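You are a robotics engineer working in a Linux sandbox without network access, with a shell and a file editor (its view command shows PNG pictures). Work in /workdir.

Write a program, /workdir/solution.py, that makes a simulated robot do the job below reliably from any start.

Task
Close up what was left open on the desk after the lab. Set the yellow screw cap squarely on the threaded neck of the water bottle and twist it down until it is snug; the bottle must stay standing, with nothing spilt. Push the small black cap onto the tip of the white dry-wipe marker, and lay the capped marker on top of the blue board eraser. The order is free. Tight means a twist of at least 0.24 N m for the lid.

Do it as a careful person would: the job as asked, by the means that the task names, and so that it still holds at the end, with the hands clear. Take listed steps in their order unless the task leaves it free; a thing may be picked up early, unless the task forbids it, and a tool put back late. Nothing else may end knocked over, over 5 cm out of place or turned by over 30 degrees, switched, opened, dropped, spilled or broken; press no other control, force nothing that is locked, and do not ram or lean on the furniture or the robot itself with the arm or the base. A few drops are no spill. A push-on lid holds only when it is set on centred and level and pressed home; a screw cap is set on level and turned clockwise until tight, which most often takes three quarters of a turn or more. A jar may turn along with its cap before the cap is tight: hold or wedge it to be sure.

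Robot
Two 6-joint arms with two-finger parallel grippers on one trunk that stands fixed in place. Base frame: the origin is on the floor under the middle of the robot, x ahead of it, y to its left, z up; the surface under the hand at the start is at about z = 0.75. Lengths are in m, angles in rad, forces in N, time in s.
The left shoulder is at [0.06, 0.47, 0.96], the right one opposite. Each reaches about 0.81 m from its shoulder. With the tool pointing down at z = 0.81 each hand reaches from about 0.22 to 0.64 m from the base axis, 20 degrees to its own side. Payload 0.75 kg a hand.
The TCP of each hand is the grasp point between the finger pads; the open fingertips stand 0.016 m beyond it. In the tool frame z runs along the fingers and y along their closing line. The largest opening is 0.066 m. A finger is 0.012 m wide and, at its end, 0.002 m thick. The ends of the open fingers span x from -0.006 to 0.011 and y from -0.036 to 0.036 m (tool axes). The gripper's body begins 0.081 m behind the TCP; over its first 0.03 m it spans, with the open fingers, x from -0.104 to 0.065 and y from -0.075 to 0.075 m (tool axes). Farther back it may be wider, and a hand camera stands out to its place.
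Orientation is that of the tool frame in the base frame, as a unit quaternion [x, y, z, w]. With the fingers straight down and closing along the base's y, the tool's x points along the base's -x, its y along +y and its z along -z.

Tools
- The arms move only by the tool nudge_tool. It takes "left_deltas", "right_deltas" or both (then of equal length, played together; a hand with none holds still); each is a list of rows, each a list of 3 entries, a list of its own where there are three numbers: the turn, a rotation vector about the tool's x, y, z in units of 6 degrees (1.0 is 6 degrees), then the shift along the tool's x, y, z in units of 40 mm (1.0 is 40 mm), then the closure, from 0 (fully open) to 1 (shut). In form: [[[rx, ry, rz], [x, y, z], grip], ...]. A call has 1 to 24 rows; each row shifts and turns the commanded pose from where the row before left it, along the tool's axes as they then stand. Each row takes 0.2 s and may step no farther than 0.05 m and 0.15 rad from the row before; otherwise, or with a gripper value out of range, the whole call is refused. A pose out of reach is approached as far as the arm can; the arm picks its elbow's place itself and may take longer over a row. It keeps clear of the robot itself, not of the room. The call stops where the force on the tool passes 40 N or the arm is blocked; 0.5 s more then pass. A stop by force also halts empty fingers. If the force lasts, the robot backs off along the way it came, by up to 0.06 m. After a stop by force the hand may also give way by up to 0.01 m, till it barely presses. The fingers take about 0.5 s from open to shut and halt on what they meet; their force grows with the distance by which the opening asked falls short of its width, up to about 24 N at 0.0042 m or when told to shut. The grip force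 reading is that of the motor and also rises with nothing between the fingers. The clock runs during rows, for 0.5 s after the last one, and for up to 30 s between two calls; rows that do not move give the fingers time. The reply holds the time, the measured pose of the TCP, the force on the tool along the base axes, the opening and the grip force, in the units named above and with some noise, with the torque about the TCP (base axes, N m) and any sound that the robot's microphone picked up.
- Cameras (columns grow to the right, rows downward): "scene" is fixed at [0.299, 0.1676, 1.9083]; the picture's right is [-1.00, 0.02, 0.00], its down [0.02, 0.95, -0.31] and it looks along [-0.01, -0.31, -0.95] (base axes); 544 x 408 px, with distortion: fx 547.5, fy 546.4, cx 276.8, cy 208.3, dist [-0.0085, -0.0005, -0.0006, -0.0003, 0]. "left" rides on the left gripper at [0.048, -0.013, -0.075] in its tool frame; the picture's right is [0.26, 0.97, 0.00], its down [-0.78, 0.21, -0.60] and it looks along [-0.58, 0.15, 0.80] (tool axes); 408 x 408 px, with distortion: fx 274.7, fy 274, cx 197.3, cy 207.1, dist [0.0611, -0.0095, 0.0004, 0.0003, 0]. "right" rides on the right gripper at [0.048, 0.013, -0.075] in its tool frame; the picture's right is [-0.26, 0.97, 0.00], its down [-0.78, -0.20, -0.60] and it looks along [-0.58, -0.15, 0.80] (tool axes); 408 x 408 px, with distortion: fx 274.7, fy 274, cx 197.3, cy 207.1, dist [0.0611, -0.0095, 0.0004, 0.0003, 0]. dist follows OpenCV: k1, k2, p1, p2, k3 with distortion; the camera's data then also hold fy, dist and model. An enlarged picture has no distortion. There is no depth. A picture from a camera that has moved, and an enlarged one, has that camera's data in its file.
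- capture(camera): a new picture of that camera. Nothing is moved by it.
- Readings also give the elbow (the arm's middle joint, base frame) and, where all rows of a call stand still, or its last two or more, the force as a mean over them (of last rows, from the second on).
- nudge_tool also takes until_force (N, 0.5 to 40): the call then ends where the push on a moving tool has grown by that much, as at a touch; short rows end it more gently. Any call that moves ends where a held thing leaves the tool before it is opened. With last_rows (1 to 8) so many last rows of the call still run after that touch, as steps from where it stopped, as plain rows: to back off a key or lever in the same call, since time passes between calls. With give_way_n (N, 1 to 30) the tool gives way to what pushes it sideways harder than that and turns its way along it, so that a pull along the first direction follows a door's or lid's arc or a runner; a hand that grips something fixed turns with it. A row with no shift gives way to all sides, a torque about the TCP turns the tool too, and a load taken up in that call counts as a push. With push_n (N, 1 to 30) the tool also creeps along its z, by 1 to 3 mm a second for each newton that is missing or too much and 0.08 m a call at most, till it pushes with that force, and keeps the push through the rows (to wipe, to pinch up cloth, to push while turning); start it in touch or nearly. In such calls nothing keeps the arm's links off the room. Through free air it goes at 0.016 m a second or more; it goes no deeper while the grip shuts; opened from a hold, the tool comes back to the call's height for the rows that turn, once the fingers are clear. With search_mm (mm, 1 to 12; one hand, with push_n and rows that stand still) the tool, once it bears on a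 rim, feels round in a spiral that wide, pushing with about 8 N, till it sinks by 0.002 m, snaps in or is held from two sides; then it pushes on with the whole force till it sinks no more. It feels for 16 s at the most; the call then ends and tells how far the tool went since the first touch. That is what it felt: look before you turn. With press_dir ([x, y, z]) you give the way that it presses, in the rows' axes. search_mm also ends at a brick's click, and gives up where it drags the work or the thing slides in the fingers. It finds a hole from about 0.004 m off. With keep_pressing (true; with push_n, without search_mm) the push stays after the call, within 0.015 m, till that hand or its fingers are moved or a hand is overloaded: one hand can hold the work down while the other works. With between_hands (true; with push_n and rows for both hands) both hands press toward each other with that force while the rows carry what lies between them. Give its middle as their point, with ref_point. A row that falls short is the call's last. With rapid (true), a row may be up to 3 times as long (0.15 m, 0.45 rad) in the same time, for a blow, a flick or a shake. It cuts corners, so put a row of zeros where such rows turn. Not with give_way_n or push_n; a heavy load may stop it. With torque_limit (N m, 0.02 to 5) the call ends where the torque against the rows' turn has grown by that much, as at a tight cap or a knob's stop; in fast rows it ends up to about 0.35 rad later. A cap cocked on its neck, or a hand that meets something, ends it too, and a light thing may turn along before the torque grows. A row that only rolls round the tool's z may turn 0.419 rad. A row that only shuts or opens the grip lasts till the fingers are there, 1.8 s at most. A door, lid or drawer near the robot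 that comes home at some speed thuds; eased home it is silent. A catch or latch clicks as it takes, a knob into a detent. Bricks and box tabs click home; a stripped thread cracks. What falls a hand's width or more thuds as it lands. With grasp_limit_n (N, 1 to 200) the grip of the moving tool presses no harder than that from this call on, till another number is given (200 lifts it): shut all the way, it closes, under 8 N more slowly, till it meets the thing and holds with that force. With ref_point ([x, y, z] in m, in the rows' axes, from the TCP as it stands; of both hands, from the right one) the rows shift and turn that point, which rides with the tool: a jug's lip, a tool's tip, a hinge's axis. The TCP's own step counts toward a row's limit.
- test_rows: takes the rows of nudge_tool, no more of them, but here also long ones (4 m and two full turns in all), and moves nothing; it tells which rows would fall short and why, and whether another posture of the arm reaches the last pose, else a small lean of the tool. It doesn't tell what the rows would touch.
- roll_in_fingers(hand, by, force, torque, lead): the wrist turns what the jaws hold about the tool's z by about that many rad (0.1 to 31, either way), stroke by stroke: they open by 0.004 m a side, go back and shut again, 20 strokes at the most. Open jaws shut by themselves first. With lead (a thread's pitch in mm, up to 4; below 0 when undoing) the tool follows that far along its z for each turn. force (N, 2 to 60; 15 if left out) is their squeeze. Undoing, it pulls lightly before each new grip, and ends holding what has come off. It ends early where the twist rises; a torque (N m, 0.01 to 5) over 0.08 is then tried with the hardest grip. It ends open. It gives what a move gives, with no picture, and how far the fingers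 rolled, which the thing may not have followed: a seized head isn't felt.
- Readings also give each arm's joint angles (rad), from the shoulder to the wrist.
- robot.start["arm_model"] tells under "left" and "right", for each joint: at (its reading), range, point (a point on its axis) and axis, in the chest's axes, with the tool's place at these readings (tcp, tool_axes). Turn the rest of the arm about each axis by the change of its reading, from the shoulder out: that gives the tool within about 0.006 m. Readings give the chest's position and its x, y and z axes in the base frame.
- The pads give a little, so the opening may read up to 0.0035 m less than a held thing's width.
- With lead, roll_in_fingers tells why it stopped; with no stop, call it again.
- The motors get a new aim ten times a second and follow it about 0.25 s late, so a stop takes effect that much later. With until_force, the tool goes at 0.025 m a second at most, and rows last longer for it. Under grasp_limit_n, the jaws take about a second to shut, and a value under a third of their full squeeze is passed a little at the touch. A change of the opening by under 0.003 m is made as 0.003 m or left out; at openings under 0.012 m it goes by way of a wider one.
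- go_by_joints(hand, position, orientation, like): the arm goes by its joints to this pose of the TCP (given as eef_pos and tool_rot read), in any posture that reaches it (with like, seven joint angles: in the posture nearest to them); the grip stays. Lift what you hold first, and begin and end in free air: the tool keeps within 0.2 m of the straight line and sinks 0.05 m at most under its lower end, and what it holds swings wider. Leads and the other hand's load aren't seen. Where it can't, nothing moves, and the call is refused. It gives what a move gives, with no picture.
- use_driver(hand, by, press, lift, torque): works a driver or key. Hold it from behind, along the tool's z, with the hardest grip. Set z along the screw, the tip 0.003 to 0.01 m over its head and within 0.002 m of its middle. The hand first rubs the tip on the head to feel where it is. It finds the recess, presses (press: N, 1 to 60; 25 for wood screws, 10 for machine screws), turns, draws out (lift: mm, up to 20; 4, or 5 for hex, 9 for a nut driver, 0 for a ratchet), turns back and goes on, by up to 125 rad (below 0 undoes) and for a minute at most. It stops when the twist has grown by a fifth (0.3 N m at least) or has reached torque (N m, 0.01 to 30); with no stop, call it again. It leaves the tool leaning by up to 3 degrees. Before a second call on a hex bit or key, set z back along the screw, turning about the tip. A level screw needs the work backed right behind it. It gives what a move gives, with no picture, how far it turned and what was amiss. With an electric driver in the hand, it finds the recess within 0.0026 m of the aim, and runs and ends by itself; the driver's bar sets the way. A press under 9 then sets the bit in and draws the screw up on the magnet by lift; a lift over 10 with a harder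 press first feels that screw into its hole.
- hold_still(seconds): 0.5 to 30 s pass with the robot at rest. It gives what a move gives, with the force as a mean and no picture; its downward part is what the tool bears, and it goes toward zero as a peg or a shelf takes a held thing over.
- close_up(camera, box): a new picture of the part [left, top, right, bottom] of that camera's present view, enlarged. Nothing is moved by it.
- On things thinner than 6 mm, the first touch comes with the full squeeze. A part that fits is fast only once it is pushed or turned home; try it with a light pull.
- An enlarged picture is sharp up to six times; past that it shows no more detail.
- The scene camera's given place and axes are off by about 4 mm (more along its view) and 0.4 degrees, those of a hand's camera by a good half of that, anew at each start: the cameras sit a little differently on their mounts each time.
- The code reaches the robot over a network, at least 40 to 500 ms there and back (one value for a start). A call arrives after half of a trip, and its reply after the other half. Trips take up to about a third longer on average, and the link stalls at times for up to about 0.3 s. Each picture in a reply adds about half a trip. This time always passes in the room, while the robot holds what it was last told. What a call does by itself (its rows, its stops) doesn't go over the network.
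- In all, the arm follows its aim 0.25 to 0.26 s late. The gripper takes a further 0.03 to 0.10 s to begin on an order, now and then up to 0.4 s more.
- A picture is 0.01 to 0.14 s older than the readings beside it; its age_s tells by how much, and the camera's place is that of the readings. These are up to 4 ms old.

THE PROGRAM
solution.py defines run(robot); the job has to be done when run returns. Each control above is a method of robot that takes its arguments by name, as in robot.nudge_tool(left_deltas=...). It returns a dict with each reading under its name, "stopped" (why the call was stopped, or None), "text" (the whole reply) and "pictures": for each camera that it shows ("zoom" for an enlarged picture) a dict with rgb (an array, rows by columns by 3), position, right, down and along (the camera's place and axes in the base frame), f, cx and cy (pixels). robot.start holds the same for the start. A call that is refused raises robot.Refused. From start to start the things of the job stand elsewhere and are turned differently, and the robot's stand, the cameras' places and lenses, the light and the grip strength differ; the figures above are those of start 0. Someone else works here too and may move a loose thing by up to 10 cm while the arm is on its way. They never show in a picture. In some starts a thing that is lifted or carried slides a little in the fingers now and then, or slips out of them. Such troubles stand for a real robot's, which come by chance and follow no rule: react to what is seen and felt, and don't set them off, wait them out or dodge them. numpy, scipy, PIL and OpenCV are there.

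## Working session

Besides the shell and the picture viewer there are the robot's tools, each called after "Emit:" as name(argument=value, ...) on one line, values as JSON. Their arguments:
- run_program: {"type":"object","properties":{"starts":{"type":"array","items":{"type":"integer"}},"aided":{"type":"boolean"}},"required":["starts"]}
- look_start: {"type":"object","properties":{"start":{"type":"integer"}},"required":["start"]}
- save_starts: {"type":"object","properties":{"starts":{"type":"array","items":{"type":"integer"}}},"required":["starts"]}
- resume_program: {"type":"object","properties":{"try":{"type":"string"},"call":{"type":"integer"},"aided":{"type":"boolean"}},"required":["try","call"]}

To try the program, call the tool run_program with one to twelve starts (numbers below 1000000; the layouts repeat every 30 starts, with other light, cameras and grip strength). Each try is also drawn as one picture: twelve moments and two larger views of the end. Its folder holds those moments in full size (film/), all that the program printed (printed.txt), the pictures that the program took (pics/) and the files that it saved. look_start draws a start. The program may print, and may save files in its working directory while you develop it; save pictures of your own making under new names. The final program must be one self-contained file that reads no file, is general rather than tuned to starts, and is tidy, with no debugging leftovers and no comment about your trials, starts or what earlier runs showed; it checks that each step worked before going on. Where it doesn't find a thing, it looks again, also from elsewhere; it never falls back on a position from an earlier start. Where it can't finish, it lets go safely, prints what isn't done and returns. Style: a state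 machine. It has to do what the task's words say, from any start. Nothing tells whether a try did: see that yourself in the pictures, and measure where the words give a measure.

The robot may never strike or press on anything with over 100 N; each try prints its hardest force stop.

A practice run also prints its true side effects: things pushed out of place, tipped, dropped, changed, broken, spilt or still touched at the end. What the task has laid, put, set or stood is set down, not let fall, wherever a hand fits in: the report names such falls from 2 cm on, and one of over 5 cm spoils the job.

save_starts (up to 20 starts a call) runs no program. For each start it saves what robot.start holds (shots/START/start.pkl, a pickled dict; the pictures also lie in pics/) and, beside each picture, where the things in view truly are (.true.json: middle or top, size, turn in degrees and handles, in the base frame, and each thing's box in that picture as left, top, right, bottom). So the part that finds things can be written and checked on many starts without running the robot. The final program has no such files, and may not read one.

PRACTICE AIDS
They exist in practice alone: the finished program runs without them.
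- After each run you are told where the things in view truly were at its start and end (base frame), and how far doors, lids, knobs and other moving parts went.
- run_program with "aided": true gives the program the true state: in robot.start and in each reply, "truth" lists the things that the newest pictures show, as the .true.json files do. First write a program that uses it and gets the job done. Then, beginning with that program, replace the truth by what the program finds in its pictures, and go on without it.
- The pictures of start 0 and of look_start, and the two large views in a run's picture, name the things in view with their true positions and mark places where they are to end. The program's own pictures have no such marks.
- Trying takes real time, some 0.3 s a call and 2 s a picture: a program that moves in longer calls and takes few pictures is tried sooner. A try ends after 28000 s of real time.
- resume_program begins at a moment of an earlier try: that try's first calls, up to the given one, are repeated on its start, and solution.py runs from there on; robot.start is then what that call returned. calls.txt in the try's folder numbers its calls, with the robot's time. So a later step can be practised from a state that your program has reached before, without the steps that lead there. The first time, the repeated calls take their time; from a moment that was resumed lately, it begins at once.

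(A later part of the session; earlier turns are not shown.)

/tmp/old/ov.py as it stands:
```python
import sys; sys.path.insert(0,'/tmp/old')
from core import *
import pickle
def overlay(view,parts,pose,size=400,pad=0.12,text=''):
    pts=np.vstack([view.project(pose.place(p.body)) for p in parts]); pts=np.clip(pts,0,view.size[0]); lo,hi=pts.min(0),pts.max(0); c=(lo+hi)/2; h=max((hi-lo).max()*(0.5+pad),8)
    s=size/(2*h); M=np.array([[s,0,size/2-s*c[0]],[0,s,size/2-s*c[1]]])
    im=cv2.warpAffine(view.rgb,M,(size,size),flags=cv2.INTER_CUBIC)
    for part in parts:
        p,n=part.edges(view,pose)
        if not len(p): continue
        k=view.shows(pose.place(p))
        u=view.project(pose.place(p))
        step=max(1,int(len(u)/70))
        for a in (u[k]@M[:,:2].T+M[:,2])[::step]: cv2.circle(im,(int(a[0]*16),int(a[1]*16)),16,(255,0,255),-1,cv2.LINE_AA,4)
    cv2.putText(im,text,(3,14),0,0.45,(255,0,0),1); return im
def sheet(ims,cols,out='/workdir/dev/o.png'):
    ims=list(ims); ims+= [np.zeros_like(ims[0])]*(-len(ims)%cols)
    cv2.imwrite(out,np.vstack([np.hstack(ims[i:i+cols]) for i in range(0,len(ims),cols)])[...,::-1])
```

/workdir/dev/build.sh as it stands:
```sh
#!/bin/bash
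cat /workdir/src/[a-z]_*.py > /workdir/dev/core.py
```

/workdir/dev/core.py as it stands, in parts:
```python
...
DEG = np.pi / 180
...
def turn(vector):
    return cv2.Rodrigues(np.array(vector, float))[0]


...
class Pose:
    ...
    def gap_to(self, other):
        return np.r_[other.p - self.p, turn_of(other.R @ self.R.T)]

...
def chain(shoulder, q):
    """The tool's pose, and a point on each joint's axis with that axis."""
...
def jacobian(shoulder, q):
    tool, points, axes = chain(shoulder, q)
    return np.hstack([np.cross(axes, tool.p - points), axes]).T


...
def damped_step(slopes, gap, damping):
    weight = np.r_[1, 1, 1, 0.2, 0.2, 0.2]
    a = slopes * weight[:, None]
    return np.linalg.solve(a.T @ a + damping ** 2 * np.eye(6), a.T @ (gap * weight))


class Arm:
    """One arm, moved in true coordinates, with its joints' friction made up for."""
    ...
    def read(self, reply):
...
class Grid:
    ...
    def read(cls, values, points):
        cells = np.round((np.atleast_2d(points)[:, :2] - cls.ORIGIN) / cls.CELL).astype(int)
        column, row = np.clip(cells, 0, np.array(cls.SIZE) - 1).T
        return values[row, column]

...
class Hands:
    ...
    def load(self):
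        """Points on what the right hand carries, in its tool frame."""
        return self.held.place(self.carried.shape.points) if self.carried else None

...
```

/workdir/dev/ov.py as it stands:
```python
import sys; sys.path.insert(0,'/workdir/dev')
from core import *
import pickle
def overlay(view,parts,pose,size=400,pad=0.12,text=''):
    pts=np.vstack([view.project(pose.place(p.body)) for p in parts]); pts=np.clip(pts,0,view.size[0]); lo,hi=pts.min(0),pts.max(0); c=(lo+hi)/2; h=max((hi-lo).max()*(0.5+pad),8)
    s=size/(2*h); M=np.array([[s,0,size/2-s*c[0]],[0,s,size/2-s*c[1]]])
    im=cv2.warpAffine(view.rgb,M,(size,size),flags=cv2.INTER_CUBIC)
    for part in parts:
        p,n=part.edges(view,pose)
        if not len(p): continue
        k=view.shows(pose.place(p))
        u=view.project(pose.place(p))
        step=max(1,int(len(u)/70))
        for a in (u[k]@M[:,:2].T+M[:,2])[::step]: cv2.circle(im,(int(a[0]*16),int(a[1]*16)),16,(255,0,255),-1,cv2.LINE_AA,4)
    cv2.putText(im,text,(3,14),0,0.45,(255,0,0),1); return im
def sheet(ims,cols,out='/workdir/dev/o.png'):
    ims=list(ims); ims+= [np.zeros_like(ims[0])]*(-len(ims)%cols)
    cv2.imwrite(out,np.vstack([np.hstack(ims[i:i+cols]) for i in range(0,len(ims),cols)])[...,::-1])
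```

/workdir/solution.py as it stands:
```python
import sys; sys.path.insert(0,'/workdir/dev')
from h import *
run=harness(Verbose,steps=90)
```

```bash
cd /workdir && cat dev/devsol.sh; cat dev/harness.py 2>/dev/null | head -120; ls dev; python - <<'E'
import pickle,numpy as np
np.set_printoptions(precision=4,suppress=True,linewidth=200)
L=pickle.load(open('runs/048_start22/log.pkl','rb'))
print(len(L))
for i in range(375,445):
    c,k,r=L[i]
    if c=='nudge_tool':
        print(i,len(k.get('right_deltas',[])),np.round(np.array(r['right_eef_pos'])*1e3,1),np.array(r['right_joint angles'])[[0,1,3,4,5,6]],np.round(r['right_force'],0), r['stopped'])
E
```

```text
#!/bin/bash
bash /workdir/dev/build.sh; printf "import sys; sys.path.insert(0,'/workdir/dev')\nfrom h import *\nrun=harness(Verbose,steps=90)\n" > /workdir/solution.py
D.npy
__pycache__
build.sh
core.py
crowd.py
devsol.sh
dims.py
drop.py
ed1.py
ed2.py
ed3.py
ends_044.png
erase0.txt
extract.py
fake.py
final.sh
final_030.py
final_035.py
final_037.py
final_037_check.py
final_044.py
fing0.py
fing1.py
fing2.py
fit0.py
fr.py
fr2.py
got.pkl
grip0.py
h.py
kin.py
lay.py
lg.py
lib.py
lint.py
look.py
m0.png
m12.png
m18.png
m24.png
m6.png
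mc_new.txt
mont.py
o.png
o1.png
o1.txt
o2.png
ortho0.py
ov.py
plot.py
pm.py
probe.py
reg0.py
reg1.py
replay.py
show.py
sm.py
sol_drop.py
sub.py
t_21.py
t_b.py
t_bot.py
t_c.py
t_cap.py
t_cl.py
t_clip.py
t_clip2.py
t_clip3.py
t_cmd.py
t_cov.py
t_d.py
t_det.py
t_dim.py
t_dips.py
t_e.py
t_e2.py
t_er.py
t_erase.py
t_f.py
t_fit.py
t_fr.py
t_g.py
t_h.py
t_h2.py
t_i.py
t_ik.py
t_k.py
t_l.py
t_lb.py
t_level.py
t_lid.py
t_lidfind.py
t_loc.py
t_m.py
t_m2.py
t_m3.py
t_map.py
t_mate.py
t_mouth.py
t_off.py
t_p2.py
t_pf.py
t_plan.py
t_prof.py
t_prof2.py
t_prof3.py
t_prof4.py
t_q.py
t_roll.py
t_s.py
t_seat.py
t_show.py
t_sv.py
t_sync.py
t_tracks.py
t_twist.py
t_w.py
t_wall.py
t_why.py
t_y.py
tab.py
tab2.py
trk.py
turner.py
v_004_start3.pkl
v_004_start8.pkl
v_006_start0.pkl
v_010_start10.pkl
v_013_start11.pkl
v_013_start21.pkl
v_013_start22.pkl
v_013_start27.pkl
v_013_start28.pkl
v_013_start37.pkl
v_013_start4.pkl
v_013_start5.pkl
vis.py
769
375 12 [ 372.8  -99.  1008.4] [ 0.873  0.438  1.127 -0.003  1.555 -2.789] [-13. -17.  -7.] None
376 2 [ 374.7  -96.6 1013.7] [ 0.873  0.438  1.11  -0.005  1.557 -2.791] [-5. -5. -7.] None
380 5 [374.7 -97.1 995. ] [ 0.873  0.438  1.171 -0.007  1.496 -2.791] [12. 15.  5.] None
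384 4 [375.2 -96.9 983.3] [ 0.873  0.433  1.218 -0.007  1.443 -2.791] [14. 17.  5.] None
385 2 [375.3 -96.9 983.1] [ 0.871  0.433  1.22  -0.005  1.442 -2.791] [ 8. 11. 12.] None
386 3 [375.4 -97.7 983.8] [ 0.871  0.433  1.22  -0.007  1.443 -2.791] [ 1.  0. -8.] None
387 2 [375.6 -97.6 983.3] [ 0.871  0.431  1.222 -0.007  1.438 -2.791] [-1. -1.  3.] None
388 2 [374.9 -97.9 983.3] [ 0.871  0.426  1.23  -0.007  1.433 -2.793] [2. 4. 6.] None
389 2 [374.7 -98.4 983.3] [ 0.871  0.426  1.23  -0.007  1.435 -2.796] [ 6. 10.  7.] None
390 2 [375.4 -98.3 985.2] [ 0.871  0.426  1.225 -0.007  1.44  -2.789] [-0. -1. -9.] None
391 2 [375.8 -98.1 985.1] [ 0.869  0.426  1.225 -0.007  1.436 -2.789] [5. 7. 5.] None
392 2 [375.1 -99.4 983.3] [ 0.867  0.426  1.232 -0.003  1.436 -2.791] [6. 9. 7.] None
393 2 [ 376.6 -101.   987.4] [ 0.867  0.417  1.232 -0.014  1.436 -2.793] [ 8.  9. -2.] None
394 2 [ 375.3 -100.   987.7] [ 0.867  0.415  1.232 -0.005  1.436 -2.796] [-3. -4. -2.] None
395 2 [ 375.2 -100.   987.7] [ 0.867  0.415  1.232 -0.005  1.436 -2.796] [2. 1. 0.] None
396 2 [375.6 -99.  990.3] [ 0.867  0.415  1.223 -0.005  1.442 -2.796] [-10. -12.  -7.] None
397 3 [377.5 -98.5 983. ] [ 0.869  0.436  1.216 -0.012  1.445 -2.794] [-11. -15.   0.] None
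398 3 [378.4 -97.5 982.8] [ 0.867  0.443  1.206 -0.01   1.449 -2.796] [-8. -9. 11.] None
399 3 [376.6 -98.6 991.6] [ 0.869  0.417  1.218 -0.009  1.443 -2.794] [15. 17.  4.] None
400 3 [376.2 -98.8 991.9] [ 0.869  0.417  1.218 -0.009  1.445 -2.794] [8. 9. 1.] None
401 3 [376.2 -98.7 992.4] [ 0.869  0.415  1.216 -0.009  1.445 -2.787] [10. 11.  1.] None
402 3 [376.6 -98.2 992.9] [ 0.869  0.415  1.216 -0.009  1.443 -2.793] [13. 17.  4.] None
403 3 [376.3 -98.6 993.8] [ 0.869  0.415  1.215 -0.009  1.445 -2.794] [10. 14.  3.] None
404 3 [376.9 -98.  993.2] [ 0.869  0.414  1.218 -0.009  1.438 -2.794] [14. 17.  4.] None
405 3 [376.8 -98.1 992.9] [ 0.869  0.414  1.22  -0.009  1.436 -2.794] [15. 17.  4.] None
406 3 [376.4 -98.6 991.9] [ 0.869  0.414  1.223 -0.009  1.435 -2.794] [15. 18.  5.] None
407 3 [375.7 -98.7 991.9] [ 0.869  0.412  1.225 -0.007  1.438 -2.794] [-0. -1. -6.] None
408 3 [376.5 -98.  984.3] [ 0.869  0.428  1.227 -0.007  1.433 -2.794] [-5. -6.  0.] None
409 2 [375.5 -99.3 983.6] [ 0.869  0.428  1.225 -0.007  1.442 -2.794] [-0. -0.  1.] None
410 2 [374.9 -99.7 981.4] [ 0.869  0.429  1.232 -0.007  1.436 -2.789] [7. 7. 5.] None
411 2 [375.9 -98.4 986.6] [ 0.869  0.428  1.216 -0.007  1.447 -2.789] [-11. -13.  -6.] None
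412 3 [376.3 -98.3 983.1] [ 0.869  0.436  1.215 -0.009  1.447 -2.789] [ -9. -10.   6.] None
413 3 [377.5 -97.5 982.7] [ 0.871  0.44   1.21  -0.014  1.449 -2.787] [-10. -12.   9.] None
414 3 [376.9 -97.6 991. ] [ 0.871  0.421  1.213 -0.012  1.443 -2.796] [15. 19.  4.] None
415 3 [376.8 -96.7 991.6] [ 0.869  0.419  1.213 -0.005  1.442 -2.794] [14. 19.  3.] None
416 3 [376.2 -97.4 992.3] [ 0.869  0.415  1.216 -0.005  1.44  -2.793] [15. 18.  4.] None
417 3 [376.  -97.7 992.4] [ 0.869  0.415  1.218 -0.005  1.442 -2.793] [11. 14.  1.] None
418 3 [376.  -97.9 993. ] [ 0.869  0.414  1.22  -0.005  1.44  -2.793] [13. 16.  3.] None
419 3 [376.1 -97.8 993.5] [ 0.869  0.412  1.218 -0.005  1.44  -2.793] [14. 17.  4.] None
420 3 [375.9 -97.8 994.3] [ 0.869  0.412  1.218 -0.005  1.44  -2.793] [11. 16.  4.] None
421 3 [375.7 -98.  994.2] [ 0.869  0.412  1.22  -0.005  1.44  -2.793] [14. 18.  4.] None
422 3 [375.6 -98.3 992.6] [ 0.869  0.41   1.225 -0.005  1.436 -2.793] [15. 18.  4.] None
423 3 [376.  -98.9 983.2] [ 0.869  0.429  1.225 -0.009  1.438 -2.791] [-10. -13.  -4.] None
424 2 [376.  -98.5 989.9] [ 0.869  0.415  1.225 -0.007  1.436 -2.791] [ 9. 11. -1.] None
425 2 [374.3 -99.4 987.7] [ 0.869  0.415  1.232 -0.003  1.436 -2.8  ] [6. 8. 5.] None
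426 2 [375.5 -98.9 990.7] [ 0.869  0.415  1.223 -0.007  1.442 -2.8  ] [-7. -9. -8.] None
427 3 [376.  -97.8 983.3] [ 0.869  0.436  1.215 -0.007  1.449 -2.8  ] [-13. -16.  -3.] None
428 3 [376.8 -97.3 983.2] [ 0.869  0.44   1.208 -0.009  1.45  -2.8  ] [-11. -13.   8.] None
429 3 [376.6 -97.  991.9] [ 0.871  0.424  1.206 -0.009  1.45  -2.791] [10. 10. -2.] None
430 3 [377.  -96.5 993.2] [ 0.871  0.421  1.206 -0.009  1.447 -2.791] [14. 17.  3.] None
431 3 [377.3 -96.1 994.4] [ 0.871  0.421  1.204 -0.009  1.449 -2.791] [16. 18.  4.] None
432 3 [377.3 -96.1 994.1] [ 0.871  0.419  1.206 -0.009  1.445 -2.791] [14. 17.  5.] None
433 3 [377.1 -96.8 993.9] [ 0.871  0.417  1.211 -0.009  1.442 -2.791] [15. 18.  4.] None
434 3 [376.9 -97.2 993.7] [ 0.871  0.415  1.215 -0.009  1.44  -2.791] [14. 18.  4.] None
435 3 [377.1 -96.8 984.2] [ 0.869  0.435  1.215 -0.007  1.44  -2.791] [-4. -5.  2.] None
436 2 [377.  -97.5 982.7] [ 0.869  0.435  1.22  -0.007  1.438 -2.791] [10. 12. 10.] None
437 3 [376.5 -97.5 991.1] [ 0.869  0.419  1.216 -0.007  1.44  -2.791] [11. 12.  1.] None
438 3 [376.5 -97.5 991.6] [ 0.869  0.417  1.216 -0.007  1.44  -2.791] [11. 14.  1.] None
439 3 [376.6 -97.4 991.7] [ 0.869  0.417  1.216 -0.007  1.44  -2.791] [13. 16.  2.] None
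440 3 [376.6 -97.7 992.5] [ 0.869  0.417  1.216 -0.007  1.442 -2.791] [ 7.  9. -1.] None
441 2 [377.9 -96.9 995.5] [ 0.869  0.415  1.206 -0.009  1.445 -2.791] [-7. -9. -6.] None
442 3 [378.1 -96.  983.5] [ 0.869  0.443  1.203 -0.01   1.449 -2.789] [-11. -14.  -4.] None
443 3 [378.9 -95.3 982.5] [ 0.871  0.45   1.196 -0.012  1.452 -2.789] [ -9. -12.   6.] None
444 3 [379.4 -94.8 982.4] [ 0.871  0.452  1.19  -0.012  1.454 -2.789] [-11. -13.  10.] None
```

```bash
cd /workdir && for d in runs/*; do if [ -f $d/out.txt ]; then n=$(grep -c "hover True" $d/out.txt); f=$(grep -c "hover False" $d/out.txt); s=$(grep -c "settle False" $d/out.txt); echo "$d $n $f $s"; fi; done | awk '$3>0 || $4>0 {print} {t+=$2; f+=$3; c++} END {print c,t,f}'; cat dev/h.py
```

```text
runs/019_start0 0 0 2
runs/019_start1 0 0 3
runs/019_start2 0 0 5
runs/020_start1 17 1 1
runs/020_start6 14 0 1
runs/025_start11 0 1 0
runs/026_start0 9 1 0
runs/026_start10 9 0 1
runs/026_start21 10 0 1
runs/027_start14 4 0 2
runs/027_start18 4 0 1
runs/028_start2 4 0 1
runs/028_start6 4 1 0
runs/029_start0 12 0 1
runs/029_start14 10 1 0
runs/031_start21 10 1 3
runs/031_start32 9 0 1
runs/031_start33 11 1 1
runs/031_start35 8 1 0
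runs/031_start38 8 1 1
runs/031_start39 10 1 2
runs/031_start67 9 0 1
runs/032_start41 14 1 1
runs/032_start45 7 5 0
runs/032_start47 7 2 1
runs/032_start48 17 1 1
runs/032_start52 13 1 0
runs/032_start54 10 0 1
runs/032_start76 8 2 0
runs/032_start79 24 2 0
runs/032_start83 9 0 2
runs/035_start25 8 1 0
runs/035_start26 8 2 0
runs/035_start27 12 0 1
runs/035_start28 12 1 1
runs/035_start79 9 0 1
runs/036_start10 11 1 0
runs/036_start17 12 0 1
runs/036_start4 14 1 0
runs/040_start309 6 3 0
runs/040_start315 9 0 3
runs/040_start79 10 1 0
runs/041_start62 9 0 1
runs/041_start69 10 0 1
runs/041_start86 11 0 1
runs/041_start88 10 0 1
runs/042_start60 11 1 1
runs/042_start69 11 1 4
runs/047_start513 17 0 1
runs/048_start22 8 9 0
runs/048_start513 9 1 0
103 710 46
import sys; sys.path.insert(0,'/workdir/dev')
import contextlib, traceback, time, pickle, os, glob
import core
from core import *
import ov
np.set_printoptions(precision=2,suppress=True,linewidth=220)
def angle_between(a, b): return float(np.arctan2(np.linalg.norm(np.cross(a, b)), np.dot(a, b)))
SHAPES={n:v for n,v in vars(core).items() if isinstance(v,Shape)}
class Rec:
    def __init__(s,robot,start=None,base=0):
        s.r=robot; s.start=start or robot.start; s.log=[('start',{},s.start)]; s.Refused=robot.Refused; s.base=base; s.T={}; s.time=0; s.last=s.start
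    def __getattr__(s,n):
        f=getattr(s.r,n)
        def g(**k):
            r=f(**k); s.log.append((n,k,r)); s.time=r.get('time',s.time)
            if 'right_force' in r: s.last=r
            if 'truth' in r and r.get('pictures'): s.T={**s.T,**{t['name']:dict(t,call=s.n) for t in r['truth']}}
            x=extra(r) if n not in('close_up','capture') else []
            if x or r.get('stopped'): print('      !',s.n,r.get('stopped'),x)
            return r
        return g
    @property
    def n(s): return s.base+len(s.log)-1
    def save(s): pickle.dump(s.log,open('log.pkl','wb'))
def extra(r):
    return [l for l in r['text'].split('\n') if not l.startswith(('left_','right_','chest','time','left joints','right joints','stops so far'))]
class P(pickle.Pickler):
    def persistent_id(s,o):
        if isinstance(o,Rec): return 'robot'
        if isinstance(o,DeskMap): return 'desk'
        if isinstance(o,Shape): return next(n for n,v in SHAPES.items() if v is o)
def load(path,robot):
    desk=pickle.load(open(os.path.dirname(path)+'/desk.pkl','rb'))
    class U(pickle.Unpickler):
        def persistent_load(s,i): return robot if i=='robot' else desk if i=='desk' else SHAPES[i]
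    return U(open(path,'rb')).load()
def snapshot(job,state):
    r=job.robot
    if not os.path.exists('desk.pkl') and job.desk.wood.any(): pickle.dump(job.desk,open('desk.pkl','wb'))
    P(open(f'snap_{r.n}.pkl','wb')).dump((vars(job),state.__name__,r.start))
FITS=[]; CASES=[]
def light(v):
    w=copy.copy(v); w.hidden=np.packbits(v.hidden); return w
def heavy(w):
    v=copy.copy(w); v.hidden=np.unpackbits(w.hidden)[:w.size[0]*w.size[1]].reshape(w.size[::-1])>0; return v
def cases(run):
    C=pickle.load(open(sorted(glob.glob(f'/workdir/runs/{run}*/cases.pkl'),key=len)[0],'rb'))
    for c in C: c['views']=[heavy(v) for v in c['views']]
    return C
def watch(robot):
    f0=core.fit_outline
    def fit(views,parts,pose_of,spread,search):
        f=f0(views,parts,pose_of,spread,search)
        if len(views)==1:
            FITS.append(ov.overlay(views[0],parts,f.pose,240,text=f'{robot.n} {f.in_sight:.2f} {f.agreed:.2f}'))
            fr=sys._getframe(1).f_locals
            if 'shape' in fr and len(CASES)<400: CASES.append(dict(call=robot.n,kind=sys._getframe(1).f_code.co_name,shape=next(n for n,v in SHAPES.items() if v is fr['shape']),views=[light(v) for v in views],guess=pose_of(np.zeros(len(spread))),search=search,fit=f,tool=fr.get('tool'),truth=dict(robot.T)))
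            g=pose_of(np.zeros(len(spread))).gap_to(f.pose)
            print('      fit',robot.n,sys._getframe(1).f_code.co_name,g[:3]*1e3,g[3:]/DEG,'%.2f %.2f'%(f.in_sight,f.agreed))
        return f
    core.fit_outline=fit
    def wrapm(cls,name,after):
        f=getattr(cls,name)
        def g(s,*a,**k):
            n=robot.n; r=f(s,*a,**k); after(s,r,n,*a,**k); return r
        setattr(cls,name,g)
    def aft_settle(s,r,n,goal,*a,**k): show(s,goal,f'      settle {r} in {robot.n-n}')
    wrapm(Arm,'settle',aft_settle)
    wrapm(Arm,'hover',lambda s,r,n,goal,*a,**k: show(s,goal,f'      hover {r} in {robot.n-n}'))
    def aft_take(s,r,n,q,camera,cov):
        if not r: print('      rejected sighting')
    wrapm(Arm,'take_in',aft_take)
    b0=Thing.bareness
    def bareness(s,view):
        b=b0(s,view)
        if b>(0.1 if s.shape is ERASER else 0.7): print('      bare',robot.n,s.name,'%.2f'%b,'scene' if view.pose.p[2]>1.4 else 'hand')
        return b
    Thing.bareness=bareness
    l0=Arm.look
    def look(s,around=None,width=None):
        b=s.pose; n=len(s.sightings); v=l0(s,around,width); v.located=len(s.sightings)!=n
        if around is None: g=b.gap_to(s.pose); print('      look',robot.n,s.side,v.located,g[:3]*1e3,g[3:]/DEG)
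        return v
    Arm.look=look
    wrapm(Arm,'grip',lambda s,r,n,o,*a,**k: o==0 and print('      grip',robot.n,s.opening,robot.last[s.side+'_finger_force']))
def desc(arm,t):
    q=joints_for(arm.shoulder,t); return 'p%s lean%.0f az%.0f q%s'%(t.p.round(3).tolist(),angle_between(t.axis,-UP)/DEG,azimuth(t.axis)/DEG,q[2:].round(1))
def show(A,goal=None,tag=''):
    r=A.robot.last; s=A.side
    e='' if goal is None else f"err {goal.gap_to(A.pose)[:3]*1e3} {goal.gap_to(A.pose)[3:]/DEG}"
    print(tag,A.robot.n,e,'F',r[s+'_force'],'T',r[s+'_wrist_torque'],'w',r[s+'_width'])
NAMES={'marker':'dry-wipe marker','marker cap':'marker cap','screw cap':'lid','bottle':'water bottle','eraser':'board eraser'}
def tr(robot,*names,cam=None):
    if cam: robot.capture(camera=cam)
    for n in names or NAMES:
        t=robot.T.get(NAMES[n])
        if t: print('      truth',n,t['centre'],'yaw',t['yaw'],'tilt',t['tilt'],t['foot_top_z'],'' if t['call']==robot.n else 'OLD')
def harness(cls=Job,resume=None,state=None,until=None,steps=45):
    def run(robot):
        robot=Rec(robot); t0=time.time()
        with open('out.txt','w',buffering=1) as f, contextlib.redirect_stdout(f):
            try:
                watch(robot)
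                if resume:
                    d,name,robot.start=load('/workdir/runs/%s/snap_%d.pkl'%resume,robot); robot.base=resume[1]
                    job=cls.__new__(cls); vars(job).update(d); st=getattr(job,state or name)
                else: job=cls(robot); st=job.start
                for i in range(steps):
                    if st is None: break
                    if st.__name__!='decide': print('==',st.__name__,'call',robot.n,'t',robot.time,'real %.0f'%(time.time()-t0)); snapshot(job,st)
                    if st.__name__==until: break
                    st=job.step(st)
                print('== end call',robot.n,'t',robot.time,'real %.0f'%(time.time()-t0))
            except Exception: traceback.print_exc(file=f)
            finally:
                robot.save(); pickle.dump(CASES,open('cases.pkl','wb'))
                for k in range(0,len(FITS),35): ov.sheet(FITS[k:k+35],7,f'fits{k//35}.png')
    return run
def short(P): return '%s tilt %.1f az %.0f'%(P.p*1e3,angle_between(P.axis,UP)/DEG,azimuth(P.axis)/DEG)
class Verbose(Job):
    def carry_out(self):
        print('  ',self.plan.thing.name,'pick',desc(self.right,self.plan.grasp.tool),'| put',desc(self.right,self.plan.tool))
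        super().carry_out()
    def let_go(self):
        t=self.carried; super().let_go(); tr(self.robot,t.name,cam='right' if self.robot.T else None); t.pose and print('      believed',t.middle*1e3)
    def sight_in_hand(self,*a):
        b=self.held; r=super().sight_in_hand(*a); m=UP*self.carried.shape.length/2
        print('      in hand',r,'moved',(self.held.place(m)-b.place(m))*1e3,turn_of(self.held.R@b.R.T)/DEG,'middle',short(self.right.pose@self.held@Pose(m))); tr(self.robot,self.carried.name)
        return r
    def look_around(self):
        super().look_around()
        CASES.append(dict(call=self.robot.n,kind='survey',shape=None,views=[light(v) for v in self.views],truth=dict(self.robot.T),found={t.name:t.pose for t in self.room.things}))
        print('      platform',self.room.platform_edge)
        for t in self.room.things: print('      found',t.name,None if t.pose is None else short(t.pose@Pose(UP*t.shape.length/2)))
```

View /workdir/runs/048_start22/film.png

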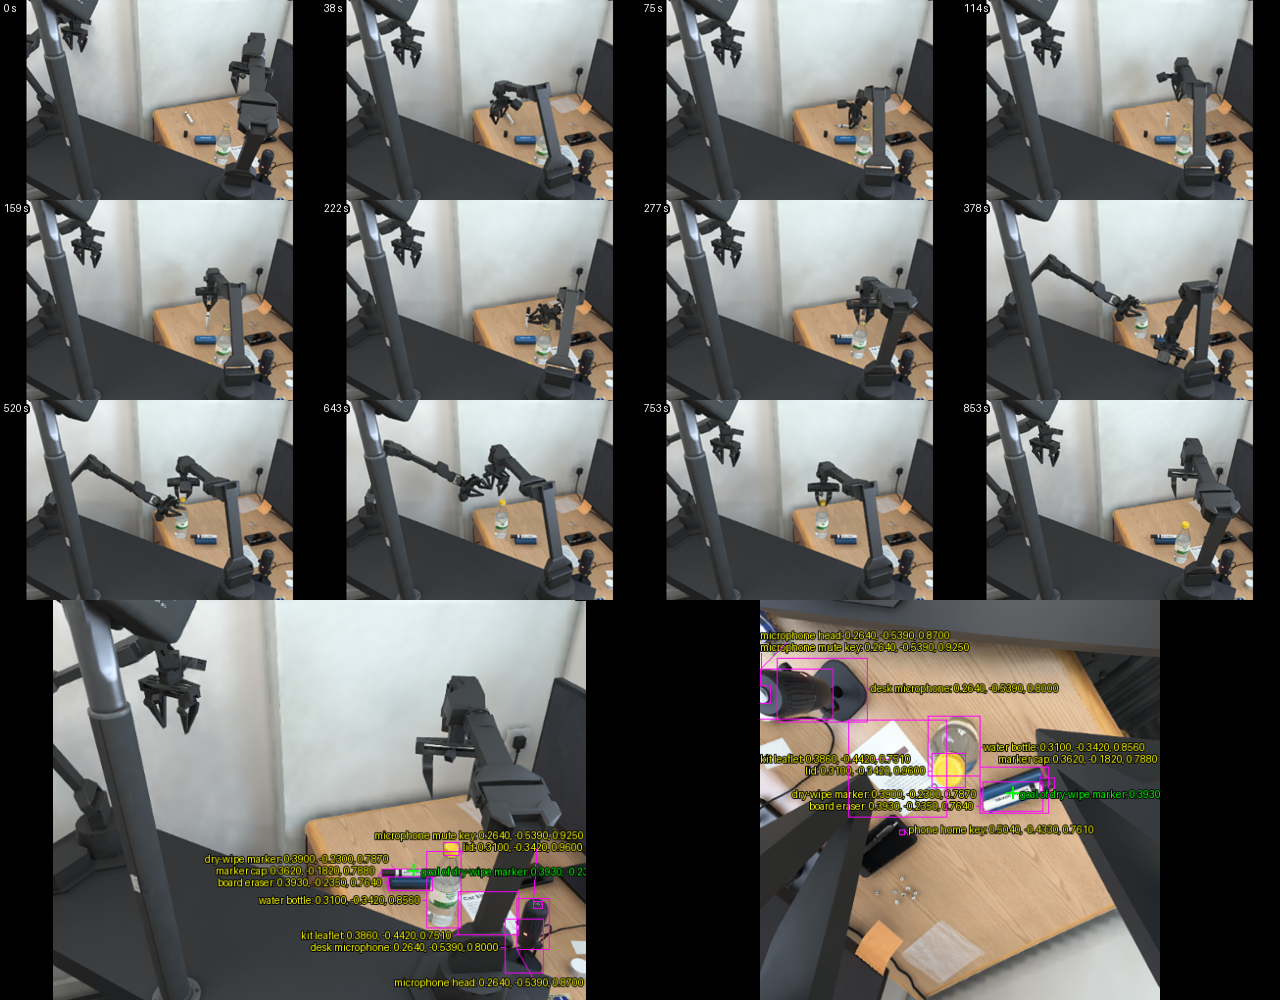

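```bash
cd /workdir && cat dev/t_cmd.py | head -40; bash dev/build.sh; cat > dev/t_trail.py <<'E'
import sys,pickle,numpy as np
sys.path.insert(0,'/workdir/dev')
from core import *
np.set_printoptions(precision=1,suppress=True,linewidth=200)
class R: pass
def trail(run):
    L=pickle.load(open(f'/workdir/runs/{run}/log.pkl','rb'))
    r=R(); r.start=L[0][2]; a=Arm(r,'right',None); sent=a.sent; out={}; q=a.q.copy()
    for i,(c,k,rep) in enumerate(L):
        if c=='nudge_tool' and 'right_deltas' in k:
            for row in k['right_deltas']:
                sent=sent@Pose(np.array(row[1])*0.04,turn(np.array(row[0])*6*DEG))
            a.read(rep)
            q=a.q.copy()
            for _ in range(8): q=q+damped_step(jacobian(a.shoulder,q),chain(a.shoulder,q)[0].gap_to(sent),0.001)
            out[i]=(q,a.q.copy(),a.measured.p.copy(),rep['right_force'])
    return out
if __name__=='__main__':
    o=trail(sys.argv[1]); last=None
    for i,(c,q,p,F) in o.items():
        if int(sys.argv[2])<=i<int(sys.argv[3]): print(i,'q',q*1e3,'cmd-q',(c-q)*1e3,'z %.1f'%(p[2]*1e3),np.round(F))
E
python dev/t_trail.py 048_start22 358 445
```

```text
import sys,pickle,glob
from h import *
run,lo,hi=sys.argv[1],int(sys.argv[2]),int(sys.argv[3]); side=sys.argv[4] if len(sys.argv)>4 else 'right'
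L=pickle.load(open(glob.glob(f'/workdir/runs/{run}*/log.pkl')[0],'rb'))
class R: start=L[0][2]
A=Arm(R,side,None); sent=A.sent
for i in range(1,hi+1):
    n,k,r=L[i]
    if n!='nudge_tool': continue
    for rot,sh,g in k.get(side+'_deltas') or []:
        sent=sent@Pose(np.array(sh)*0.04,turn(np.array(rot)*6*DEG))
    A.read(r)
    if r['stopped'] or 'out of reach' in r['text']: sent=A.measured
    if i>=lo:
        qc=joints_for(A.shoulder,sent)
        print(i,'z %.1f cmd z %.1f'%(A.measured.p[2]*1e3,sent.p[2]*1e3),'q',A.q.round(3).tolist(),'cmd-q',((qc-A.q)*1e3).round(0),'F',r[side+'_force'])
358 q [ 898.1  307.5 1233.6    4.8 1572.2  377.3] cmd-q [ -3.5 -36.6  12.8   6.5  -7.   -1.5] z 1037.1 [ 5.  6. -0.]
359 q [  759.9  -182.1  2402.2    -5.6   870.1 -2268.7] cmd-q [ -6.2 -20.6  18.6   6.3 -18.3 -11.5] z 885.0 [ 9. 10. -1.]
360 q [  751.   -190.2  2443.7    -8.1   837.4 -2383.9] cmd-q [ -8.8 -20.9  15.5   8.7 -15.9 -12.4] z 877.0 [ 8. 10. -2.]
364 q [  749.3    16.6  2516.3    -4.7   572.6 -2387.3] cmd-q [ -5.1  12.3  11.3   9.7 -15.6  -6.5] z 813.3 [1. 3. 8.]
368 q [  747.6   161.7  2532.8    -1.4   419.4 -2389.2] cmd-q [ -2.9  13.4  11.8   5.5 -21.7  -2.6] z 776.4 [-0.  1.  7.]
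369 q [  747.2   176.   2539.5    -1.5   396.3 -2387.5] cmd-q [ -3.1  15.5  12.2   6.6 -20.8  -3.3] z 772.1 [1. 3. 8.]
370 q [  747.1   182.9  2544.9    -1.6   384.7 -2389.3] cmd-q [ -3.3  15.2   9.3   7.6 -15.8  -1.5] z 769.9 [2. 5. 8.]
371 q [  746.9   183.2  2545.4    -1.6   382.7 -2385.7] cmd-q [ -3.1  14.9   8.8   7.6 -13.9  -5. ] z 769.7 [ 2.  4. 14.]
372 q [  746.5    -9.   2516.6    -5.5   593.3 -2384.2] cmd-q [ -1.9 -19.3   1.9   9.5  -9.2  -7.5] z 819.2 [  0.  -3. -12.]
374 q [  752.6  -422.1  2136.6    -6.4  1382.5 -2380.5] cmd-q [ -8.5 -20.5   0.7   8.6  -7.6 -15. ] z 1015.5 [ 2.  0. -9.]
375 q [  872.    437.7  1127.5    -3.9  1555.3 -2788.6] cmd-q [-1.7 -3.2 -0.4  6.9 -7.4 -8.6] z 1008.4 [-13. -17.  -7.]
376 q [  872.5   437.8  1110.1    -4.8  1557.1 -2790.4] cmd-q [ -6.3 -27.3   1.5   7.8 -11.3  -6.9] z 1013.7 [-5. -5. -7.]
380 q [  872.6   438.1  1171.8    -6.8  1496.5 -2790.3] cmd-q [ -8.1 -35.4  20.6   8.7 -15.9  -8.6] z 995.0 [12. 15.  5.]
384 q [  872.1   433.5  1218.4    -6.8  1443.1 -2790.3] cmd-q [ -5.8 -44.2  21.9   5.6 -15.2  -6.5] z 983.3 [14. 17.  5.]
385 q [  871.3   433.1  1219.8    -5.5  1441.1 -2790.6] cmd-q [ -7.8 -13.8  30.7   5.5 -15.6  -7.9] z 983.1 [ 8. 11. 12.]
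386 q [  870.7   431.9  1219.7    -6.8  1443.5 -2790.6] cmd-q [ -4.5 -50.4  20.6   5.6 -15.6  -6.1] z 983.8 [ 1.  0. -8.]
387 q [  870.7   431.1  1222.5    -7.1  1438.9 -2790.7] cmd-q [ -6.1 -16.5  27.4   7.1 -14.   -7.6] z 983.3 [-1. -1.  3.]
388 q [  871.1   426.1  1230.6    -6.6  1433.  -2791.9] cmd-q [ -8.2 -12.2  27.2   8.1  -8.2  -7.8] z 983.3 [2. 4. 6.]
389 q [  870.8   426.   1230.8    -6.6  1435.4 -2795.5] cmd-q [ -9.9 -17.2  30.3   9.1  -7.7  -4.8] z 983.3 [ 6. 10.  7.]
390 q [  870.1   425.7  1224.8    -7.   1439.6 -2788.6] cmd-q [ -3.8 -50.4  15.4   5.9 -11.7  -1.2] z 985.2 [-0. -1. -9.]
391 q [  869.5   425.7  1225.4    -6.8  1436.6 -2789.1] cmd-q [ -4.5 -19.1  22.1   7.  -10.2  -3.6] z 985.1 [5. 7. 5.]
392 q [  867.5   425.3  1231.9    -3.3  1436.7 -2790.5] cmd-q [ -3.4 -18.8  22.4   4.6  -9.7  -4.7] z 983.3 [6. 9. 7.]
393 q [  867.3   416.8  1232.1   -14.   1436.6 -2792.2] cmd-q [ -1.1 -45.2   8.2   7.8  -8.7  -4.6] z 987.4 [ 8.  9. -2.]
394 q [  867.2   415.8  1232.4    -5.1  1436.6 -2796. ] cmd-q [ -0.2 -18.8  11.6   5.   -9.8  -1.2] z 987.7 [-3. -4. -2.]
395 q [  867.3   415.8  1232.5    -5.1  1436.7 -2796. ] cmd-q [  0.4 -19.6  15.2   4.9 -11.3   1. ] z 987.7 [2. 1. 0.]
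396 q [  867.9   415.9  1223.6    -5.   1441.6 -2795.8] cmd-q [ -0.6 -19.9   6.9   1.4  -6.9  -0.6] z 990.3 [-10. -12.  -7.]
397 q [  868.6   435.9  1215.8   -12.1  1445.  -2794.1] cmd-q [ -1.3  -1.5  14.7   8.5 -10.3  -2.3] z 983.0 [-11. -15.   0.]
398 q [  867.8   442.4  1206.1   -10.7  1449.4 -2795.7] cmd-q [ -0.5  12.   24.4   7.1 -14.6  -0.7] z 982.8 [-8. -9. 11.]
399 q [  868.6   416.9  1218.     -8.9  1443.1 -2794.2] cmd-q [ -0.8 -46.4  22.4   7.7 -15.2   4.5] z 991.6 [15. 17.  4.]
400 q [  868.8   416.4  1217.8    -8.5  1445.  -2794.2] cmd-q [ -1.3 -47.1  22.5   7.4 -17.2   4.4] z 991.9 [8. 9. 1.]
401 q [  868.9   415.8  1217.     -8.6  1445.4 -2787.3] cmd-q [ -2.  -46.5  23.3   7.4 -17.6  -2.4] z 992.4 [10. 11.  1.]
402 q [  868.8   415.4  1216.2    -8.4  1443.3 -2792.4] cmd-q [ -2.6 -46.1  24.1   7.2 -15.5  -4.4] z 992.9 [13. 17.  4.]
403 q [  868.8   414.3  1215.1    -8.6  1446.2 -2793.8] cmd-q [ -2.6 -45.   25.2   7.5 -18.3  -3. ] z 993.8 [10. 14.  3.]
404 q [  868.8   413.5  1218.4    -8.8  1438.7 -2793.8] cmd-q [ -2.5 -44.2  21.9   7.6 -10.8  -2. ] z 993.2 [14. 17.  4.]
405 q [  868.7   413.   1220.3    -8.7  1436.9 -2793.8] cmd-q [ -2.5 -43.2  20.1   7.5  -9.   -1.1] z 992.9 [15. 17.  4.]
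406 q [  868.7   412.7  1224.1    -8.8  1435.6 -2793.8] cmd-q [ -2.5 -41.9  16.3   7.6  -7.8  -0.1] z 991.9 [15. 18.  5.]
407 q [  868.8   411.9  1225.     -6.5  1437.9 -2793.8] cmd-q [ -2.5 -39.8  15.3   5.4 -10.    0.9] z 991.9 [-0. -1. -6.]
408 q [  868.7   426.7  1226.5    -7.   1432.9 -2793.8] cmd-q [-2.4 -8.6 13.8  5.9 -5.   2. ] z 984.3 [-5. -6.  0.]
409 q [  868.6   428.3  1225.8    -7.   1442.1 -2794.3] cmd-q [ -2.7 -21.8  20.5   7.2 -11.    3.1] z 983.6 [-0. -0.  1.]
410 q [  869.    428.6  1232.8    -7.   1437.1 -2789.1] cmd-q [ -3.3 -20.6  19.7   8.5  -8.9  -1. ] z 981.4 [7. 7. 5.]
411 q [  869.    427.8  1216.8    -6.7  1447.5 -2788.7] cmd-q [  0.  -19.5  14.    1.2 -12.4  -0.9] z 986.6 [-11. -13.  -6.]
412 q [  869.3   435.9  1215.4    -8.8  1447.8 -2788.6] cmd-q [ -0.3  10.5  15.4   3.3 -12.7  -1. ] z 983.1 [ -9. -10.   6.]
413 q [  870.7   440.2  1209.6   -14.1  1448.4 -2787.4] cmd-q [ -1.7  14.2  21.2   8.6 -13.3  -2.3] z 982.7 [-10. -12.   9.]
414 q [  870.6   421.   1213.5   -12.1  1443.8 -2795.6] cmd-q [ -5.4 -53.6  29.9  10.9 -17.   -2.2] z 991.0 [15. 19.  4.]
415 q [  869.2   419.9  1213.1    -5.2  1441.3 -2794.2] cmd-q [ -4.  -53.8  30.2   4.1 -14.5   3.4] z 991.6 [14. 19.  3.]
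416 q [  869.1   416.   1217.2    -5.1  1440.4 -2792. ] cmd-q [ -3.9 -50.7  26.1   3.9 -13.6   1.2] z 992.3 [15. 18.  4.]
417 q [  869.    415.4  1217.9    -5.   1441.6 -2792.4] cmd-q [ -3.8 -50.1  25.4   3.8 -14.9  -5.4] z 992.4 [11. 14.  1.]
418 q [  868.8   413.1  1219.7    -5.1  1439.8 -2792. ] cmd-q [ -3.6 -47.8  23.7   3.8 -13.   -5.8] z 993.0 [13. 16.  3.]
419 q [  868.8   412.5  1218.7    -5.1  1440.1 -2792. ] cmd-q [ -3.6 -47.2  24.6   3.7 -13.3  -5.8] z 993.5 [14. 17.  4.]
420 q [  869.    411.3  1218.4    -5.   1440.6 -2792. ] cmd-q [ -3.8 -46.   24.9   3.6 -13.9  -5.8] z 994.3 [11. 16.  4.]
421 q [  869.1   410.7  1219.7    -5.   1440.5 -2792. ] cmd-q [ -3.8 -44.5  23.6   3.4 -13.7  -5.8] z 994.2 [14. 18.  4.]
422 q [  868.8   410.4  1225.1    -4.8  1436.5 -2792. ] cmd-q [ -3.6 -42.9  18.2   3.1  -9.7  -5.8] z 992.6 [15. 18.  4.]
423 q [  869.    429.2  1225.8    -8.7  1438.8 -2790.6] cmd-q [ -3.8 -13.   17.5   6.7 -12.   -7.2] z 983.2 [-10. -13.  -4.]
424 q [  868.9   415.8  1225.3    -7.1  1436.5 -2790.6] cmd-q [ -3.7 -50.5  18.    6.   -9.7  -7.2] z 989.9 [ 9. 11. -1.]
425 q [  868.8   415.6  1232.7    -3.4  1436.8 -2799.3] cmd-q [ -4.8 -21.3  20.7   3.6 -11.4  -0.6] z 987.7 [6. 8. 5.]
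426 q [  869.    415.4  1223.3    -6.9  1441.9 -2799.2] cmd-q [ -0.2 -21.4   7.4   5.   -7.2  -0.6] z 990.7 [-7. -9. -8.]
427 q [  869.5   436.1  1214.4    -6.7  1448.7 -2799.1] cmd-q [ -0.7  -2.1  16.3   4.8 -13.9  -0.7] z 983.3 [-13. -16.  -3.]
428 q [  869.5   440.   1208.4    -8.   1451.  -2799.1] cmd-q [ -0.7  14.6  22.4   6.2 -16.2  -0.8] z 983.2 [-11. -13.   8.]
429 q [  870.5   423.7  1206.1    -8.5  1450.8 -2790.2] cmd-q [ -2.8 -54.3  30.    7.4 -21.3   0.5] z 991.9 [10. 10. -2.]
430 q [  870.5   421.   1206.3    -8.6  1447.3 -2790.2] cmd-q [ -4.2 -51.9  29.8   7.5 -17.9  -6.5] z 993.2 [14. 17.  3.]
431 q [  870.6   420.4  1203.4    -8.8  1448.1 -2790.2] cmd-q [ -4.3 -51.3  32.7   7.6 -18.6  -6.5] z 994.4 [16. 18.  4.]
432 q [  870.7   419.4  1206.     -9.   1444.9 -2790.2] cmd-q [ -4.4 -50.3  30.1   7.8 -15.5  -6.5] z 994.1 [14. 17.  5.]
433 q [  870.2   416.7  1211.1    -9.2  1442.  -2790.3] cmd-q [ -3.9 -47.6  25.    8.  -12.5  -6.4] z 993.9 [15. 18.  4.]
434 q [  870.1   415.   1214.5    -9.2  1440.2 -2790.3] cmd-q [ -3.7 -45.9  21.5   8.1 -10.7  -6.4] z 993.7 [14. 18.  4.]
435 q [  869.2   434.2  1214.8    -6.8  1440.3 -2790.5] cmd-q [ -2.9 -13.4  21.3   5.7 -10.9  -6.2] z 984.2 [-4. -5.  2.]
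436 q [  868.7   434.2  1219.6    -7.1  1438.2 -2790.7] cmd-q [ -3.  -21.8  26.6   7.2  -8.5  -7.6] z 982.7 [10. 12. 10.]
437 q [  869.2   418.7  1216.8    -6.7  1440.5 -2790.6] cmd-q [ -2.9 -49.7  19.2   5.5 -11.   -6.2] z 991.1 [11. 12.  1.]
438 q [  869.1   417.5  1217.     -6.6  1440.1 -2790.6] cmd-q [ -2.8 -48.6  19.1   5.4 -10.7  -6.2] z 991.6 [11. 14.  1.]
439 q [  869.2   417.5  1216.8    -6.8  1439.7 -2790.6] cmd-q [ -2.9 -48.5  19.3   5.6 -10.3  -6.2] z 991.7 [13. 16.  2.]
440 q [  868.8   416.4  1216.     -6.7  1441.7 -2790.6] cmd-q [ -2.5 -47.5  20.1   5.5 -12.2  -6.1] z 992.5 [ 7.  9. -1.]
441 q [  868.6   416.3  1206.3    -8.5  1445.1 -2790.7] cmd-q [  0.2 -21.6   7.7   3.3  -5.4  -0.5] z 995.5 [-7. -9. -6.]
442 q [  870.    443.1  1202.6   -10.2  1448.9 -2789. ] cmd-q [-1.2 -8.4 11.5  5.  -9.2 -2.2] z 983.5 [-11. -14.  -4.]
443 q [  870.6   449.6  1195.4   -12.2  1452.2 -2788.8] cmd-q [ -1.8  11.9  18.6   7.  -12.5  -2.4] z 982.5 [ -9. -12.   6.]
444 q [  870.5   452.5  1190.9   -12.3  1453.9 -2788.8] cmd-q [ -1.7  15.   23.1   7.1 -14.2  -2.3] z 982.4 [-11. -13.  10.]
```

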